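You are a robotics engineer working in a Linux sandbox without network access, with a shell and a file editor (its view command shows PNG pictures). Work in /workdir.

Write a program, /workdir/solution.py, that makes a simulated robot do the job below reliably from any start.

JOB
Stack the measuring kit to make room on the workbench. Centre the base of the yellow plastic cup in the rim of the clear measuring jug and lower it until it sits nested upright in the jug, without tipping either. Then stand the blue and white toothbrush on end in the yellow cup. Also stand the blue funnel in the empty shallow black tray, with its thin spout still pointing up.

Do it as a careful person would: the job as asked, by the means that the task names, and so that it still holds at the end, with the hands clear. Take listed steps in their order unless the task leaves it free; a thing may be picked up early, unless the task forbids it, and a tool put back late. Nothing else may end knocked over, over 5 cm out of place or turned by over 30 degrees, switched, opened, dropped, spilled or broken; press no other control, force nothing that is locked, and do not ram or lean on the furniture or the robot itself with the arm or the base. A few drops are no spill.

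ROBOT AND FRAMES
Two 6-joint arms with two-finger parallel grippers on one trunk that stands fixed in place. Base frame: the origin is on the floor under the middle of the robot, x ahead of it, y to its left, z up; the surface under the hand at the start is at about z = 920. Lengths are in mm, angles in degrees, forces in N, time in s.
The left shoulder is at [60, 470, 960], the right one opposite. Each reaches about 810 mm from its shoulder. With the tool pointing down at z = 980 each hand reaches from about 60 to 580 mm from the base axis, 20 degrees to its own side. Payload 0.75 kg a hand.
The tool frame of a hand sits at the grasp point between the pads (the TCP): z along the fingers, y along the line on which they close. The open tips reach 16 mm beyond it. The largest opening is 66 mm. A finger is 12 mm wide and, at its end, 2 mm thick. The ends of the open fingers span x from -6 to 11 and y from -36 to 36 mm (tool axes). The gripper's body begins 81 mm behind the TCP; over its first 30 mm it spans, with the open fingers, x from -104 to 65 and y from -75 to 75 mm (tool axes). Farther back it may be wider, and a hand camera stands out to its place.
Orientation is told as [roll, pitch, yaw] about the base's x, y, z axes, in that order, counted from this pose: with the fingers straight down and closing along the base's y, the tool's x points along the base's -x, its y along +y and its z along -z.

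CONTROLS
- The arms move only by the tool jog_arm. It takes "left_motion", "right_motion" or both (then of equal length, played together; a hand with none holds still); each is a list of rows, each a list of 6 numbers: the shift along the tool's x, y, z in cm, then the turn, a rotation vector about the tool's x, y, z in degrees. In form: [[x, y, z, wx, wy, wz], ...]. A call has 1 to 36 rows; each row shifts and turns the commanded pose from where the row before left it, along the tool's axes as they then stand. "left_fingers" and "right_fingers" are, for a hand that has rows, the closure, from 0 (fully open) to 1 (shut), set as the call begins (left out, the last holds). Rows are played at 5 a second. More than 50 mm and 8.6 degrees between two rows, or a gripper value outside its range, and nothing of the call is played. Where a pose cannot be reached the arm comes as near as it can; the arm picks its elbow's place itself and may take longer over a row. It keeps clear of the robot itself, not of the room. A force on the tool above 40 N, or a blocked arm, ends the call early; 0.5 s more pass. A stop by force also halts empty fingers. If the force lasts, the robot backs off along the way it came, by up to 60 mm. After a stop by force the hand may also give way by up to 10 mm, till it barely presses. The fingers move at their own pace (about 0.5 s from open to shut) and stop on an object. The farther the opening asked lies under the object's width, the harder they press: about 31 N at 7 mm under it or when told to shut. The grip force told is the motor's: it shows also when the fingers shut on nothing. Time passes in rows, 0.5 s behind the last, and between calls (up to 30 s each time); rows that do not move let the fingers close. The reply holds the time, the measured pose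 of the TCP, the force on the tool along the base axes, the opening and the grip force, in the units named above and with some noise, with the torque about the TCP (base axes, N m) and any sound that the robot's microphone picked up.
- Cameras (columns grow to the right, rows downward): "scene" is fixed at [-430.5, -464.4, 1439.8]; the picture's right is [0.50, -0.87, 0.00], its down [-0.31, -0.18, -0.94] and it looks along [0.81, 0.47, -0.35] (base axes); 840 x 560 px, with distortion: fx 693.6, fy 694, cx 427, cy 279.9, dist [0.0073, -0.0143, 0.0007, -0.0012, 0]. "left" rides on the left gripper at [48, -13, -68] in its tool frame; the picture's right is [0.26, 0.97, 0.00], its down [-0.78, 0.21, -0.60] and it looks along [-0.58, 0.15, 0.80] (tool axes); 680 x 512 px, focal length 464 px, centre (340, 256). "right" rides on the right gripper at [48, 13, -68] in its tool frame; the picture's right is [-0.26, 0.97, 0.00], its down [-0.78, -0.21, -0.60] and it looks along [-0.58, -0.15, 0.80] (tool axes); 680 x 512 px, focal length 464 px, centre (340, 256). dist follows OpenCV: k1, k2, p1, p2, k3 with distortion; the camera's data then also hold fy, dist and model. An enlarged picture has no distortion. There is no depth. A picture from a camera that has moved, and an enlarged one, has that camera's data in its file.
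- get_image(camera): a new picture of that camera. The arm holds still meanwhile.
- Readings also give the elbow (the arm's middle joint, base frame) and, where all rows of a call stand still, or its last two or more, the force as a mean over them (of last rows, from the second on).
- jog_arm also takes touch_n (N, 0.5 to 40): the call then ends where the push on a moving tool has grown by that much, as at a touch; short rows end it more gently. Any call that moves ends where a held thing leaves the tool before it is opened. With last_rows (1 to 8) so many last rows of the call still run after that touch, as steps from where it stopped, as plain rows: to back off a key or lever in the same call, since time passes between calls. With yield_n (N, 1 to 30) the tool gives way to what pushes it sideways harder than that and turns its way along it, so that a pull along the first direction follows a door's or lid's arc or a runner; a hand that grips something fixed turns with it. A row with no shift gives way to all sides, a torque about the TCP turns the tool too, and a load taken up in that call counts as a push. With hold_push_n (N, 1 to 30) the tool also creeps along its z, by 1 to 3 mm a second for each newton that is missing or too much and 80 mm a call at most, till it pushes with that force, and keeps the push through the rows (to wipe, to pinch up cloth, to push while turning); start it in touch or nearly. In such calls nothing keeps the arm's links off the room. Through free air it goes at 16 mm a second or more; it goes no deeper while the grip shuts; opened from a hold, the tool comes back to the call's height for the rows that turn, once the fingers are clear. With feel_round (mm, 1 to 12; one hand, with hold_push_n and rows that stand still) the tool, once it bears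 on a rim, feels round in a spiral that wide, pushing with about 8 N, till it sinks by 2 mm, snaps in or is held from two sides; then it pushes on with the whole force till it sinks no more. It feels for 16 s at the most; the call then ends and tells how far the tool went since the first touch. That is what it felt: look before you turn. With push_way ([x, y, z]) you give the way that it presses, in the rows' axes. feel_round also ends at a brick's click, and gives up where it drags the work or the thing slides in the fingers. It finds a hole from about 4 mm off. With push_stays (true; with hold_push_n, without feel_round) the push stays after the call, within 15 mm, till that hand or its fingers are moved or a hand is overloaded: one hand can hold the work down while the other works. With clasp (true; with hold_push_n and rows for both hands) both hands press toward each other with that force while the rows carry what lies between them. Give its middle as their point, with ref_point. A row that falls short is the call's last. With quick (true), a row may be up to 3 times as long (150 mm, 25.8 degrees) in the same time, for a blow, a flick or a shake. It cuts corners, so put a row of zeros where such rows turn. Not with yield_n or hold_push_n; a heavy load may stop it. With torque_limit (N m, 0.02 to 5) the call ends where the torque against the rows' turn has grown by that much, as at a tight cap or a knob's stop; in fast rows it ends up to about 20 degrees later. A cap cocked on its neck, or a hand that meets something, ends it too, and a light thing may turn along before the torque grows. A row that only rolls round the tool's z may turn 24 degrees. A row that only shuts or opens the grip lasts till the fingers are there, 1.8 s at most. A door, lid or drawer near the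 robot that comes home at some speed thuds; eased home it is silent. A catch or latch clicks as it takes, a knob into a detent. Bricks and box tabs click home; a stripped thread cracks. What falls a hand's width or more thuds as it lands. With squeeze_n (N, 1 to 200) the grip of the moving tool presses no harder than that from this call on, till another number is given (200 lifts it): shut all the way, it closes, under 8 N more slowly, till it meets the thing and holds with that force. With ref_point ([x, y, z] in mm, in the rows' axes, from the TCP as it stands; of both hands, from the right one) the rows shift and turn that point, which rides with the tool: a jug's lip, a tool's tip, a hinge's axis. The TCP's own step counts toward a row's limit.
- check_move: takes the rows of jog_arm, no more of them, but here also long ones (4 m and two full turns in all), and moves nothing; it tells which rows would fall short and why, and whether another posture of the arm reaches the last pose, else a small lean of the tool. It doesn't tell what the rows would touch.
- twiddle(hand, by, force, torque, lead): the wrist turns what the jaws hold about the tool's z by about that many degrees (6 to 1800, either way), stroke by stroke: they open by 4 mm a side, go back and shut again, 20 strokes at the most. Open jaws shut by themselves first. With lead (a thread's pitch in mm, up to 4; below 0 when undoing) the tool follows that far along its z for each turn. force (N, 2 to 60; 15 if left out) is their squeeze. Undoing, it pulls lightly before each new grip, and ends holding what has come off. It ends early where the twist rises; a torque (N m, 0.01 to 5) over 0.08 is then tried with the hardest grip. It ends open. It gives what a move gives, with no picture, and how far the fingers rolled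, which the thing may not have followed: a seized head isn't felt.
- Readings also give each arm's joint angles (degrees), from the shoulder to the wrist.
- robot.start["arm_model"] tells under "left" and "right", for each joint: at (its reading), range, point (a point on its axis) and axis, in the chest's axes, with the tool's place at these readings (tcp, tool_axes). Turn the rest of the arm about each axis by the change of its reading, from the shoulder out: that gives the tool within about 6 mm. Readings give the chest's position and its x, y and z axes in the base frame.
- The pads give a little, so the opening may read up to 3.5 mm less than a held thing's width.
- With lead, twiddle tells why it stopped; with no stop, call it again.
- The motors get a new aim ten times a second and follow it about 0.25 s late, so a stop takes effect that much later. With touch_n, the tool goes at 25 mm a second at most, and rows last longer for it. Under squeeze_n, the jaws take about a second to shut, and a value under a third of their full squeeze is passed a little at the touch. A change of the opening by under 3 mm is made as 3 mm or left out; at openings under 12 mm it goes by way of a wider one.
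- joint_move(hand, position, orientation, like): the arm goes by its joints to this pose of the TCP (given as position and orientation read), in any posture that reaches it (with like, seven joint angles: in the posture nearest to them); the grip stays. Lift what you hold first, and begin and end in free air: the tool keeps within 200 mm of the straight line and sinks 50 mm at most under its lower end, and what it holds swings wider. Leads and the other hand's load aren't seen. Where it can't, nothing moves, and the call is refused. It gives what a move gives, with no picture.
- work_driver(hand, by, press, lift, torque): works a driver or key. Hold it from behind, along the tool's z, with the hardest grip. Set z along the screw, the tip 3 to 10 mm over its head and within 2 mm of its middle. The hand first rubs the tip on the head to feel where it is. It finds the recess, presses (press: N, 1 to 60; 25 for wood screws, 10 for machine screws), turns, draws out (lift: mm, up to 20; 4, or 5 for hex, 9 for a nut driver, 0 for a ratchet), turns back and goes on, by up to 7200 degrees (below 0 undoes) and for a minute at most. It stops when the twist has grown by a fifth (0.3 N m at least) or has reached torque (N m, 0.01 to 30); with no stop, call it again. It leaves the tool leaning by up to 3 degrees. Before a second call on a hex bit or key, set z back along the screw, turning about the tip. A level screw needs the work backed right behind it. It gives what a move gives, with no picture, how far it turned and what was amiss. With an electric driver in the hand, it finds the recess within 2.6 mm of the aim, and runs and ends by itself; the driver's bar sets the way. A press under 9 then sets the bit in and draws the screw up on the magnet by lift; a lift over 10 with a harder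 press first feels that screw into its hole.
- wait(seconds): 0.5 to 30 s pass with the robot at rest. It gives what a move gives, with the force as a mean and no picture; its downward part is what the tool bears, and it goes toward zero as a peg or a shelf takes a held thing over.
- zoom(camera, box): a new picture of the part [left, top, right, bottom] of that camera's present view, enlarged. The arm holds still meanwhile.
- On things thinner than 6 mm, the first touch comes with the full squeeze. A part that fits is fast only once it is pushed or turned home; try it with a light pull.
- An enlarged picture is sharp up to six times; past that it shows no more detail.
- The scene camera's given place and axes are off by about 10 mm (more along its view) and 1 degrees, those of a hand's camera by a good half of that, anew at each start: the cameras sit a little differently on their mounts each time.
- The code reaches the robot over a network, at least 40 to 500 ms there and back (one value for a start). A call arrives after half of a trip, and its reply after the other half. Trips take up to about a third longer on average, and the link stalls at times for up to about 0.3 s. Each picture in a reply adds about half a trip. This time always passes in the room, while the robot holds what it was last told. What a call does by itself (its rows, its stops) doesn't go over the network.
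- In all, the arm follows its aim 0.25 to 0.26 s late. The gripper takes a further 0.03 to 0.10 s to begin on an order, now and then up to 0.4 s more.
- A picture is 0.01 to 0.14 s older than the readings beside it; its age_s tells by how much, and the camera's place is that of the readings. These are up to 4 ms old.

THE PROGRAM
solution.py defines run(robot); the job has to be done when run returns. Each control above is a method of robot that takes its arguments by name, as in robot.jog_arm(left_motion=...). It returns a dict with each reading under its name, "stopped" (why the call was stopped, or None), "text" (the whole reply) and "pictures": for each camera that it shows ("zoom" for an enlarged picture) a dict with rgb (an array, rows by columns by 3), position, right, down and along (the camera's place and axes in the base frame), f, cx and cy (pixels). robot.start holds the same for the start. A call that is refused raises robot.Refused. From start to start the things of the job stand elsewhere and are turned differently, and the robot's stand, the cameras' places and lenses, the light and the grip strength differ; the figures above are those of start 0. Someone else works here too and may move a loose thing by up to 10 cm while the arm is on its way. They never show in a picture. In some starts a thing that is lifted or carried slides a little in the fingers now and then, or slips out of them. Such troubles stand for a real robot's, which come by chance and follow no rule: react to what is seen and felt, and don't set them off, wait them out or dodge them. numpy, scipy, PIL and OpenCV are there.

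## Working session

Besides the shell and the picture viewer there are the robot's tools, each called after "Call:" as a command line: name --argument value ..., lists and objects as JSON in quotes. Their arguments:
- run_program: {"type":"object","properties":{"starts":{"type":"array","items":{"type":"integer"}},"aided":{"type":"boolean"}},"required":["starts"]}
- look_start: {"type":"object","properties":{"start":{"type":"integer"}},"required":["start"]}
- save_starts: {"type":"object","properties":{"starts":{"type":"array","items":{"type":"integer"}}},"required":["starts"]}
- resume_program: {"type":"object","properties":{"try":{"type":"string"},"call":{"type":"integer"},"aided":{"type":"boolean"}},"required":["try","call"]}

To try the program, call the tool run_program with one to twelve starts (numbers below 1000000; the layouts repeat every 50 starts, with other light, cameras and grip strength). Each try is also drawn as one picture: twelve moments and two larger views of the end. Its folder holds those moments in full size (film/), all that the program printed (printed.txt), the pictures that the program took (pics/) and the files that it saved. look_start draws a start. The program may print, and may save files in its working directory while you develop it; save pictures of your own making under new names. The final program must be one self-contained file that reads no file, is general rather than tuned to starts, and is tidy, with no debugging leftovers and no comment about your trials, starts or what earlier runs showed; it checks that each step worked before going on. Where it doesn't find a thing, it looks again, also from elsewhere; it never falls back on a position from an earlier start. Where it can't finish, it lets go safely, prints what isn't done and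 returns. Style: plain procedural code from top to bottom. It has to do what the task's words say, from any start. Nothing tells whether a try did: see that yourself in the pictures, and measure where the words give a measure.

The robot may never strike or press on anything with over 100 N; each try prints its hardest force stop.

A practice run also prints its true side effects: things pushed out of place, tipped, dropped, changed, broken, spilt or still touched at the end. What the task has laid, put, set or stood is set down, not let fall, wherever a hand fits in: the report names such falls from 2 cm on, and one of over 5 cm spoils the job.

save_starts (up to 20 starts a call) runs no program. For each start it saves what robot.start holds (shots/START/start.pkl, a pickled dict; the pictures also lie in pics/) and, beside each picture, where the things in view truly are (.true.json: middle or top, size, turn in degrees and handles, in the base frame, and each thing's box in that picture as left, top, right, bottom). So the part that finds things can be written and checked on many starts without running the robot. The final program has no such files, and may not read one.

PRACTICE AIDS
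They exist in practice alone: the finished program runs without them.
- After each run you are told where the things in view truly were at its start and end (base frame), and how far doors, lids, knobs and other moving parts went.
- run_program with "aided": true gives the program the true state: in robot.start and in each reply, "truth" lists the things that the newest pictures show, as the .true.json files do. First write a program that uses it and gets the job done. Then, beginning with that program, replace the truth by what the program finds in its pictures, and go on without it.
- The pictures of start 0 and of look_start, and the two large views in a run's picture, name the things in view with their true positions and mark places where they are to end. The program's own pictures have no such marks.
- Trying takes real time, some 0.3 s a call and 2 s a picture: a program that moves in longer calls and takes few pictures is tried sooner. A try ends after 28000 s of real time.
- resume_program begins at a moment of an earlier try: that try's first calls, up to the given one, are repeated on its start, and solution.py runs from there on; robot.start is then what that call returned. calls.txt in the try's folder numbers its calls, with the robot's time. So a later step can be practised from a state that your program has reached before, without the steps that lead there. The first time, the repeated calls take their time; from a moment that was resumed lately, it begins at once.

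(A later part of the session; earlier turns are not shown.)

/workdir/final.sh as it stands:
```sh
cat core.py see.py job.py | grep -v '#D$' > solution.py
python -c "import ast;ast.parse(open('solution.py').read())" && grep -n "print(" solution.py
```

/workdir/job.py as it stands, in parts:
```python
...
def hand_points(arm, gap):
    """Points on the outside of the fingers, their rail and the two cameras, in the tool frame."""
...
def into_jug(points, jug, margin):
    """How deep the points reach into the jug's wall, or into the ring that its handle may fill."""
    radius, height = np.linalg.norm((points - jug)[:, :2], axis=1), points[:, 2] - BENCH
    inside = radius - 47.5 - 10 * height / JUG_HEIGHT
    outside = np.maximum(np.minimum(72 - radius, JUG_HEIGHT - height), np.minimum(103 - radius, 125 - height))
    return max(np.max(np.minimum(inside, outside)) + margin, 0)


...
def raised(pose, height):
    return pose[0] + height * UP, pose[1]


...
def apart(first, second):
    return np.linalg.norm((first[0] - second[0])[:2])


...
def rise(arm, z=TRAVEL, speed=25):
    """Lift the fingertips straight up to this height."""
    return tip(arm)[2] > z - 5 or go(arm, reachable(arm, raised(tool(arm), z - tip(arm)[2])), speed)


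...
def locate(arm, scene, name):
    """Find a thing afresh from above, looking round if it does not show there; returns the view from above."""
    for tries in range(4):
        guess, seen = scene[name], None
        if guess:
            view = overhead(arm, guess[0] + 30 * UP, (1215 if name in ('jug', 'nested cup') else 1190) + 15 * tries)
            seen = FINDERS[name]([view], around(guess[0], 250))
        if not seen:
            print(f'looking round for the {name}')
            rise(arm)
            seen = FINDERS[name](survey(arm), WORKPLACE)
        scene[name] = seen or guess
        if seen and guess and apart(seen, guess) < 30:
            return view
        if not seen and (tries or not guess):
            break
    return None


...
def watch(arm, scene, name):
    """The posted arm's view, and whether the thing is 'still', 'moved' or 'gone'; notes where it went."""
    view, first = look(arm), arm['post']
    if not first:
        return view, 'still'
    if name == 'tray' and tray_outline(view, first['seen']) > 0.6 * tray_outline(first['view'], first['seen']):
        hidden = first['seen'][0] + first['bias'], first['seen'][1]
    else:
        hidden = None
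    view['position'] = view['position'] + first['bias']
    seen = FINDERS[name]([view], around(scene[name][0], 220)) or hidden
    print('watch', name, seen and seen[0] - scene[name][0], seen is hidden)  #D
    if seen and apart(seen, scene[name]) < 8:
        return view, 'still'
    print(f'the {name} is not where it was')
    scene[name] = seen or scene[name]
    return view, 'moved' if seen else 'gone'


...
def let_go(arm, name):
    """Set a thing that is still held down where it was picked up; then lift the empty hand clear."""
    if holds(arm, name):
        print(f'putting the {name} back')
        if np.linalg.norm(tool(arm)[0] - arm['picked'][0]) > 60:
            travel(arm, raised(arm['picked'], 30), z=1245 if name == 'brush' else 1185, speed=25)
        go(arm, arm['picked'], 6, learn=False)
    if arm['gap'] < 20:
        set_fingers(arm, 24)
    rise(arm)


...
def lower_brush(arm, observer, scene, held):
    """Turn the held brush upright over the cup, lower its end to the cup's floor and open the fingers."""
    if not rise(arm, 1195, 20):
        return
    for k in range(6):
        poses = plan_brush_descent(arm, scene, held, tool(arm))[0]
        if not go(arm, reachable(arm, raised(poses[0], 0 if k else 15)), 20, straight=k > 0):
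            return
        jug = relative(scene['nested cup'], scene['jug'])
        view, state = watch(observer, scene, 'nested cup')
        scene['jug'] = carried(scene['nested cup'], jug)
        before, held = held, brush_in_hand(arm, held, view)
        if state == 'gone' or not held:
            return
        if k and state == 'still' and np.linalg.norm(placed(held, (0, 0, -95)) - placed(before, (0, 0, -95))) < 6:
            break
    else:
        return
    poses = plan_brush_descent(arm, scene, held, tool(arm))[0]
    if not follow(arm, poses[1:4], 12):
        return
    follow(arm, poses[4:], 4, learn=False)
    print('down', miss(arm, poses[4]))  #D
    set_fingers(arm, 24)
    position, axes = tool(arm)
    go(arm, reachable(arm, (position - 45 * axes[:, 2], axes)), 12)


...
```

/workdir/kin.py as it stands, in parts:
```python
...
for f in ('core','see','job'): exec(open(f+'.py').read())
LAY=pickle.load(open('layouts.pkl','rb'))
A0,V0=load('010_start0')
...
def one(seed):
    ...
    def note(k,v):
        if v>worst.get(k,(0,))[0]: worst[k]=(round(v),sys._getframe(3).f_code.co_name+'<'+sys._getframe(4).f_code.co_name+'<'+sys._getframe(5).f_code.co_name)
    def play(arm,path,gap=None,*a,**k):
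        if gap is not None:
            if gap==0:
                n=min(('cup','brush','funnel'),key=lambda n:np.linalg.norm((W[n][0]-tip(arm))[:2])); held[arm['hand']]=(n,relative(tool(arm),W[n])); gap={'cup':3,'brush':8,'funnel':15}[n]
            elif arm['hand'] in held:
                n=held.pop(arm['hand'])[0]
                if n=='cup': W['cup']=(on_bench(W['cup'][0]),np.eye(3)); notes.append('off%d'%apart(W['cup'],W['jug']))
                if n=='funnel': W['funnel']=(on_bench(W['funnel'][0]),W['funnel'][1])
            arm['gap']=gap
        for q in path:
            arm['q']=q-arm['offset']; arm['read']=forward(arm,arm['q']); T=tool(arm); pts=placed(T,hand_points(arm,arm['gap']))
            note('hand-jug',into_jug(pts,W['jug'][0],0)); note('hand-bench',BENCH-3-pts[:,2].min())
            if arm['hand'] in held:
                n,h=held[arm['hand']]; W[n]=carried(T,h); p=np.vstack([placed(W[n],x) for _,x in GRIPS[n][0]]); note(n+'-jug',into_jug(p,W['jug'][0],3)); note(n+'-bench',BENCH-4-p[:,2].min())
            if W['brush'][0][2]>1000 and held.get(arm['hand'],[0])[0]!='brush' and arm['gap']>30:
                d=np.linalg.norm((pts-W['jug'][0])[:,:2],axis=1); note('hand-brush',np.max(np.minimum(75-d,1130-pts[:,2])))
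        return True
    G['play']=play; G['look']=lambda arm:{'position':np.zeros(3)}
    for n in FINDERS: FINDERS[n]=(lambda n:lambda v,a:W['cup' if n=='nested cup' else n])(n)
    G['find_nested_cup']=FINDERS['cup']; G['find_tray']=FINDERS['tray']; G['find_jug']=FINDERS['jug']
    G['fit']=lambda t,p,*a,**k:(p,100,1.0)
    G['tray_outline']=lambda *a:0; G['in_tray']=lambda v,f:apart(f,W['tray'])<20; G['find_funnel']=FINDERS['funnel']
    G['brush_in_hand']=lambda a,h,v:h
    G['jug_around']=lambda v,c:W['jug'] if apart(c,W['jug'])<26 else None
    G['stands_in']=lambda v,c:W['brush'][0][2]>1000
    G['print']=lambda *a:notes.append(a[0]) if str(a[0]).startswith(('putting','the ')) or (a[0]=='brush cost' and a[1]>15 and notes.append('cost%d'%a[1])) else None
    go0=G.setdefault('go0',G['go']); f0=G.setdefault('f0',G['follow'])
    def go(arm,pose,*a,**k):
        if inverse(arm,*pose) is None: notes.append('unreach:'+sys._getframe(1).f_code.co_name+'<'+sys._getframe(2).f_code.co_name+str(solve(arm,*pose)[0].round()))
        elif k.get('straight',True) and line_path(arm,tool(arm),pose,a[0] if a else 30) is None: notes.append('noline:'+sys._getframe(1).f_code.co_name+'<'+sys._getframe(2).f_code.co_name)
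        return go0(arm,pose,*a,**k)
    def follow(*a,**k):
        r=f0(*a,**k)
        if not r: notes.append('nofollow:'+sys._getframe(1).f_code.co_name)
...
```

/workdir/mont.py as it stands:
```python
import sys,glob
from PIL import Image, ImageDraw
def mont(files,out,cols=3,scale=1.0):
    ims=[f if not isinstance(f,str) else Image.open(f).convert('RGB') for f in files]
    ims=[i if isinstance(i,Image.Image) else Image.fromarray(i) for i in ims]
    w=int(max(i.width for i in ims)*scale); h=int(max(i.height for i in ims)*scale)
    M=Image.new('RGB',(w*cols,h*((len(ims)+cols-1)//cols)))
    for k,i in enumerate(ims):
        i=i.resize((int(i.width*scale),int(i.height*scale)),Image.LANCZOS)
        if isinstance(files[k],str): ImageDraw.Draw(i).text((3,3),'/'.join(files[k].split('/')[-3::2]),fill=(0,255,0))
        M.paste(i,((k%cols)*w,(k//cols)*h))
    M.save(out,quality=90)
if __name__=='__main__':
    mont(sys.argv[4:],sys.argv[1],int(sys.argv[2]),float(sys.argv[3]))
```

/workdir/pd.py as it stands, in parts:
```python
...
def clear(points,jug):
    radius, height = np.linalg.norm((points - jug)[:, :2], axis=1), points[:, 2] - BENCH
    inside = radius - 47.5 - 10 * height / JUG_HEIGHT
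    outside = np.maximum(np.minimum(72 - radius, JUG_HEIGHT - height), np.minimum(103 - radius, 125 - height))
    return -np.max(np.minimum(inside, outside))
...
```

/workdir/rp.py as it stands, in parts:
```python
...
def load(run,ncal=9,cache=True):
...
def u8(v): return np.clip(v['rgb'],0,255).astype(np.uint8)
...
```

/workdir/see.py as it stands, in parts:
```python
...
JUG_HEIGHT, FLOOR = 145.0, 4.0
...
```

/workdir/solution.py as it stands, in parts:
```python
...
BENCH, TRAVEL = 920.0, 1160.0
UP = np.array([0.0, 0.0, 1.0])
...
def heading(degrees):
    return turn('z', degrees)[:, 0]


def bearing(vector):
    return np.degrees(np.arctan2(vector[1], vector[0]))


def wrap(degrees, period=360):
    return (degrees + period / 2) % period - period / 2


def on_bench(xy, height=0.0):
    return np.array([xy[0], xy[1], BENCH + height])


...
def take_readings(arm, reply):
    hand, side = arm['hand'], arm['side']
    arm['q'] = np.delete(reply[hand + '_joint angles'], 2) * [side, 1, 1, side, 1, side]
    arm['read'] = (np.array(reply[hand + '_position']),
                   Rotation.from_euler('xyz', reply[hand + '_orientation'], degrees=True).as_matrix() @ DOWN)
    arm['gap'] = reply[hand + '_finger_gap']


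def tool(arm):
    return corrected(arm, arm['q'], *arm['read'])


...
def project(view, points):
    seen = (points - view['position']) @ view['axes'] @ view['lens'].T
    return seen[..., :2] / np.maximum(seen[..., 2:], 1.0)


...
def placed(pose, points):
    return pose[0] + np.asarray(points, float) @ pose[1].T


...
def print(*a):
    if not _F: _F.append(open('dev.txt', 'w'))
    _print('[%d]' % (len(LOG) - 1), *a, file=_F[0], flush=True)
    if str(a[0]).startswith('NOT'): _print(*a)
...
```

```bash
cd /workdir && cp solution_017.py solution.py && cat > t.py <<'EOF'
from rp import *
exec(open('job.py').read())
ims=[]
for run in ('018_start25','018_start29'):
    arms,V=load(run); L=pickle.load(open(f'runs/{run}/log.pkl','rb')); arm=arms['right']
    v=V['left'][-1]; t=v['truth']['jug^']; jug=on_bench(t['top']); hy=heading(t['yaw'])
    for k,(n,a,r) in enumerate(L):
        if k<40 or n!='jog_arm' or 'right_motion' not in a: continue
        take_readings(arm,r); P=placed(tool(arm),hand_points(arm,arm['gap']))
        rad=np.linalg.norm((P-jug)[:,:2],axis=1); h=P[:,2]-BENCH
        m=(rad>58)&(rad<110)
        if m.any() and h[m].min()<150:
            i=np.where(m)[0][np.argmin(h[m])]; print(run[-2:],k,'low',round(h[i]),'r',round(rad[i]),'rel handle',round(wrap(bearing(P[i]-jug)-t['yaw'])),'pt',hand_points(arm,arm['gap'])[i].round(),'into',round(into_jug(P,jug,0)))
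    for v in [w for w in V['left'][9:]][-9:-7]:
        im=u8(v).copy()
        for poly in ([(58,145),(72,145),(72,125),(103,125),(103,0)],[(58,135),(103,135)]):
            px=project(v,np.array([jug+r*hy+z*UP for r,z in poly])); cv2.polylines(im,[px.astype(np.int32)],False,(0,255,0),1)
        c=project(v,jug+70*hy+100*UP).astype(int); x,y=np.clip(c,110,[570,402]); ims.append(cv2.resize(im[y-110:y+110,x-110:x+110],None,fx=2,fy=2,interpolation=cv2.INTER_CUBIC))
cv2.imwrite('v/a.jpg',np.hstack(ims)[...,::-1])
EOF
python t.py | head -30
```

```text
25 79 low 149 r 80 rel handle 48 pt [ 60.   2. -57.] into 0
25 80 low 149 r 80 rel handle 48 pt [ 60.   2. -57.] into 0
25 81 low 149 r 80 rel handle 48 pt [ 60.   2. -57.] into 0
25 82 low 149 r 80 rel handle 47 pt [ 60.   2. -57.] into 0
25 83 low 146 r 79 rel handle 44 pt [ 60.   2. -57.] into 0
25 84 low 149 r 79 rel handle 44 pt [ 60.   2. -57.] into 0
```

View /workdir/v/a.jpg

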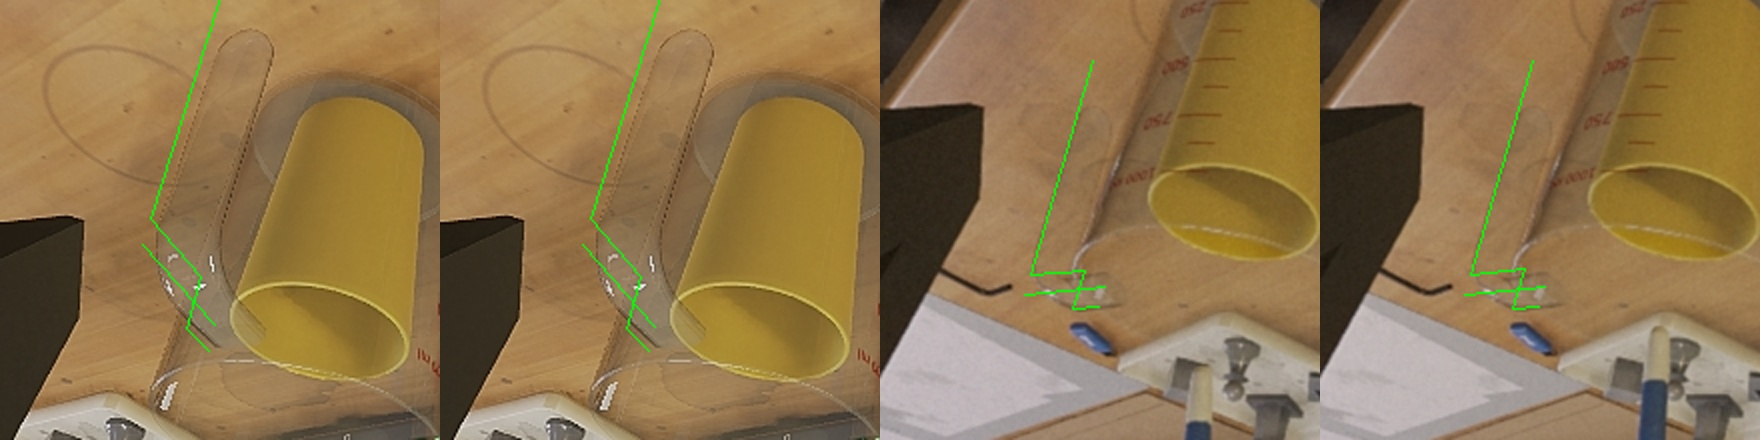

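```bash
cd /workdir && cp job.py job_v4.py && python - <<'EOF'
s=open('job.py').read()
old="    outside = np.maximum(np.minimum(72 - radius, JUG_HEIGHT - height), np.minimum(103 - radius, 125 - height))\n"
new="    outside = np.maximum(np.minimum(72 - radius, JUG_HEIGHT - height), np.minimum(103 - radius, 140 - height))\n"
assert old in s; open('job.py','w').write(s.replace(old,new))
import pickle,glob
LAY=pickle.load(open('layouts.pkl','rb')); print(type(LAY),len(LAY))
s=open('kin.py').read()
s=s.replace("note(n+'-jug',into_jug(p,W['jug'][0],3))","note(n+'-jug',into_jug(p,W['jug'][0],35 if n=='brush' and np.linalg.norm((p[:,:2]-W['jug'][0][:2]),axis=1).min()>45 else 0))")
open('kin2.py','w').write(s)
EOF
python kin2.py 0 20 | cut -c1-210
```

```text
<class 'list'> 20
1 None None [True, True, True] ['off1'] {'brush-jug': (11, 'go<lower_brush<stand_brush')}
2 None None [True, True, True] ['off3', 'cost19'] {'cup-jug': (4, 'go<rise<lower_cup'), 'brush-jug': (13, 'go<lower_brush<stand_brush'), 'hand-jug': (5, 'go<lower_brush<stand_brush')}
3 None None [True, True, True] ['off1'] {'brush-jug': (4, 'go<rise<lower_brush')}
5 None None [True, True, True] ['off1'] {'brush-jug': (3, 'go<lower_brush<stand_brush')}
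8 None None [True, True, True] ['off1'] {'brush-jug': (10, 'go<lower_brush<stand_brush')}
9 None None [True, True, True] ['off1'] {'brush-jug': (19, 'go<lower_brush<stand_brush')}
11 None None [True, True, True] ['off0'] {'brush-jug': (19, 'go<lower_brush<stand_brush')}
13 None None [True, True, True] ['off1'] {'brush-jug': (19, 'go<lower_brush<stand_brush')}
15 None None [True, True, True] ['off0', 'cost26'] {'hand-jug': (5, 'go<close_in<take_brush')}
16 None None [True, True, True] ['off0', 'cost22'] {'hand-jug': (1, 'go<take_brush<stand_brush'), 'brush-jug': (5, 'go<lower_brush<stand_brush')}
17 None None [True, True, True] ['off2'] {'brush-jug': (15, 'go<lower_brush<stand_brush')}
```

```bash
cd /workdir && python - <<'EOF'
s=open('job.py').read()
def rep(a,b):
    global s
    assert s.count(a)==1,a; s=s.replace(a,b)
rep("if not rise(arm, 1195, 20):","if not rise(arm, 1210, 20):")
rep("raised(poses[0], 0 if k else 15)","raised(poses[0], 0 if k else 28)")
rep('''    if seen and apart(seen, scene[name]) < 8:
        return view, 'still'
    print(f'the {name} is not where it was')
    scene[name] = seen or scene[name]
    return view, 'moved' if seen else 'gone'
''','''    if not seen:
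        print(f'the {name} does not show from the side')
        return view, 'gone'
    if apart(seen, scene[name]) < 8:
        return view, 'still'
    print(f'the {name} has moved')
    scene[name] = seen
    return view, 'moved'
''')
rep("print(f'putting the {name} back')","print(f'setting the {name} down on the bench')")
rep('''"""Set a thing that is still held down where it was picked up; then lift the empty hand clear."""''','''"""Set a thing that is still held down where it was picked up; then lift the empty hand clear."""''')
open('job.py','w').write(s)
for f in ('kin.py','kin2.py'):
    t=open(f).read().replace("('putting','the ')","('setting','the ')"); open(f,'w').write(t)
EOF
python kin2.py 0 20 | cut -c1-210; python kin.py 20 140 | grep -v "\[True, True, True\] \['off[0-9]'\(, 'cost[0-9]*'\)\?\] {'cup-jug': ([12], 'follow<lower_cup<nest_cup')}$" | cut -c1-230
```

```text
2 None None [True, True, True] ['off3', 'cost19'] {'cup-jug': (4, 'go<rise<lower_cup'), 'hand-jug': (5, 'go<lower_brush<stand_brush')}
3 None None [True, True, True] ['off1'] {'brush-jug': (4, 'go<rise<lower_brush')}
9 None None [True, True, True] ['off1'] {'brush-jug': (4, 'go<lower_brush<stand_brush')}
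11 None None [True, True, True] ['off0'] {'brush-jug': (4, 'go<lower_brush<stand_brush')}
13 None None [True, True, True] ['off1'] {'brush-jug': (4, 'go<lower_brush<stand_brush')}
15 None None [True, True, True] ['off0', 'cost26'] {'hand-jug': (5, 'go<close_in<take_brush')}
16 None None [True, True, True] ['off0', 'cost22'] {'hand-jug': (1, 'go<take_brush<stand_brush')}
22 brush [ 580. -133.] [True, True, True] ['off3'] {'cup-jug': (7, 'go<rise<lower_cup')}
35 brush [ 408. -122.] [True, True, True] ['off0', 'cost21'] {}
36 brush [ 550. -198.] [True, True, True] ['off0', 'cost23'] {'cup-jug': (1, 'follow<lower_cup<nest_cup'), 'hand-jug': (2, 'go<take_brush<stand_brush')}
42 funnel [503. 126.] [True, True, True] ['off3', 'cost19'] {'cup-jug': (7, 'go<rise<lower_cup'), 'hand-jug': (5, 'go<lower_brush<stand_brush')}
55 funnel [469. 107.] [True, True, True] ['off0', 'cost26'] {'hand-jug': (5, 'go<close_in<take_brush')}
56 funnel [527. 105.] [True, True, True] ['off0', 'cost22'] {'cup-jug': (1, 'follow<lower_cup<nest_cup'), 'hand-jug': (1, 'go<take_brush<stand_brush')}
62 cup [ 558. -145.] [True, True, True] ['off5', 'cost18'] {'cup-jug': (15, 'go<rise<lower_cup'), 'hand-jug': (1, 'lower_cup<nest_cup<one')}
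75 cup [ 396. -141.] [True, True, True] ['off0', 'cost26'] {'hand-jug': (5, 'go<close_in<take_brush')}
76 cup [ 533. -213.] [True, True, True] ['off1', 'cost22'] {'cup-jug': (1, 'follow<lower_cup<nest_cup'), 'hand-jug': (1, 'go<take_brush<stand_brush')}
82 jug [ 620. -155.] [True, True, True] ['off16', 'cost31', 'setting the brush down on the bench', 'cost20'] {'cup-jug': (3, 'follow<lower_cup<nest_cup'), 'hand-jug': (1, 'follow<lower_cup<nest_cup')}
87 jug [ 372. -184.] [True, True, True] ['off3'] {'cup-jug': (3, '<genexpr><pinch<take_cup')}
88 jug [ 404. -144.] [True, True, True] ['off0', 'cost34', 'setting the brush down on the bench'] {}
95 jug [ 460. -180.] [True, True, True] ['off0', 'cost35', 'setting the brush down on the bench'] {'cup-jug': (1, 'follow<lower_cup<nest_cup')}
102 tray [455. 100.] [True, True, True] ['off3'] {'cup-jug': (7, 'go<rise<lower_cup')}
115 tray [402.  59.] [True, True, True] ['off0', 'cost26'] {'hand-jug': (5, 'go<close_in<take_brush')}
116 tray [568.  69.] [True, True, True] ['off0', 'cost22'] {'cup-jug': (1, 'follow<lower_cup<nest_cup'), 'hand-jug': (1, 'go<take_brush<stand_brush')}
132 cup [398. -94.] [True, True, True] ['off1'] {'cup-jug': (6, '<genexpr><pinch<take_cup')}
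135 cup [ 395. -141.] [True, True, True] ['off1', 'cost26'] {'cup-jug': (1, 'follow<lower_cup<nest_cup'), 'hand-jug': (5, 'go<close_in<take_brush')}
136 cup [ 533. -214.] [True, True, True] ['off1', 'cost22'] {'cup-jug': (1, 'follow<lower_cup<nest_cup'), 'hand-jug': (1, 'go<take_brush<stand_brush')}
```

```bash
cd /workdir && sh final.sh | cut -c1-100; awk 'length>120' solution.py | wc -l; diff solution_017.py solution.py | grep -c '^[<>]'
```

```text
186:            print(f'{hand} arm refused: {reason}')
191:            print(f'{hand} arm stopped: {reply["stopped"]}')
915:            print(f'looking round for the {name}')
952:        print(f'the {name} does not show from the side')
956:    print(f'the {name} has moved')
986:    print(f'the {name} is not where it was')
996:    print(f'the fingers do not hold the {name}')
1046:        print(f'setting the {name} down on the bench')
1280:        print(('done: ' if worked else 'NOT done: ') + step)
0
19
```

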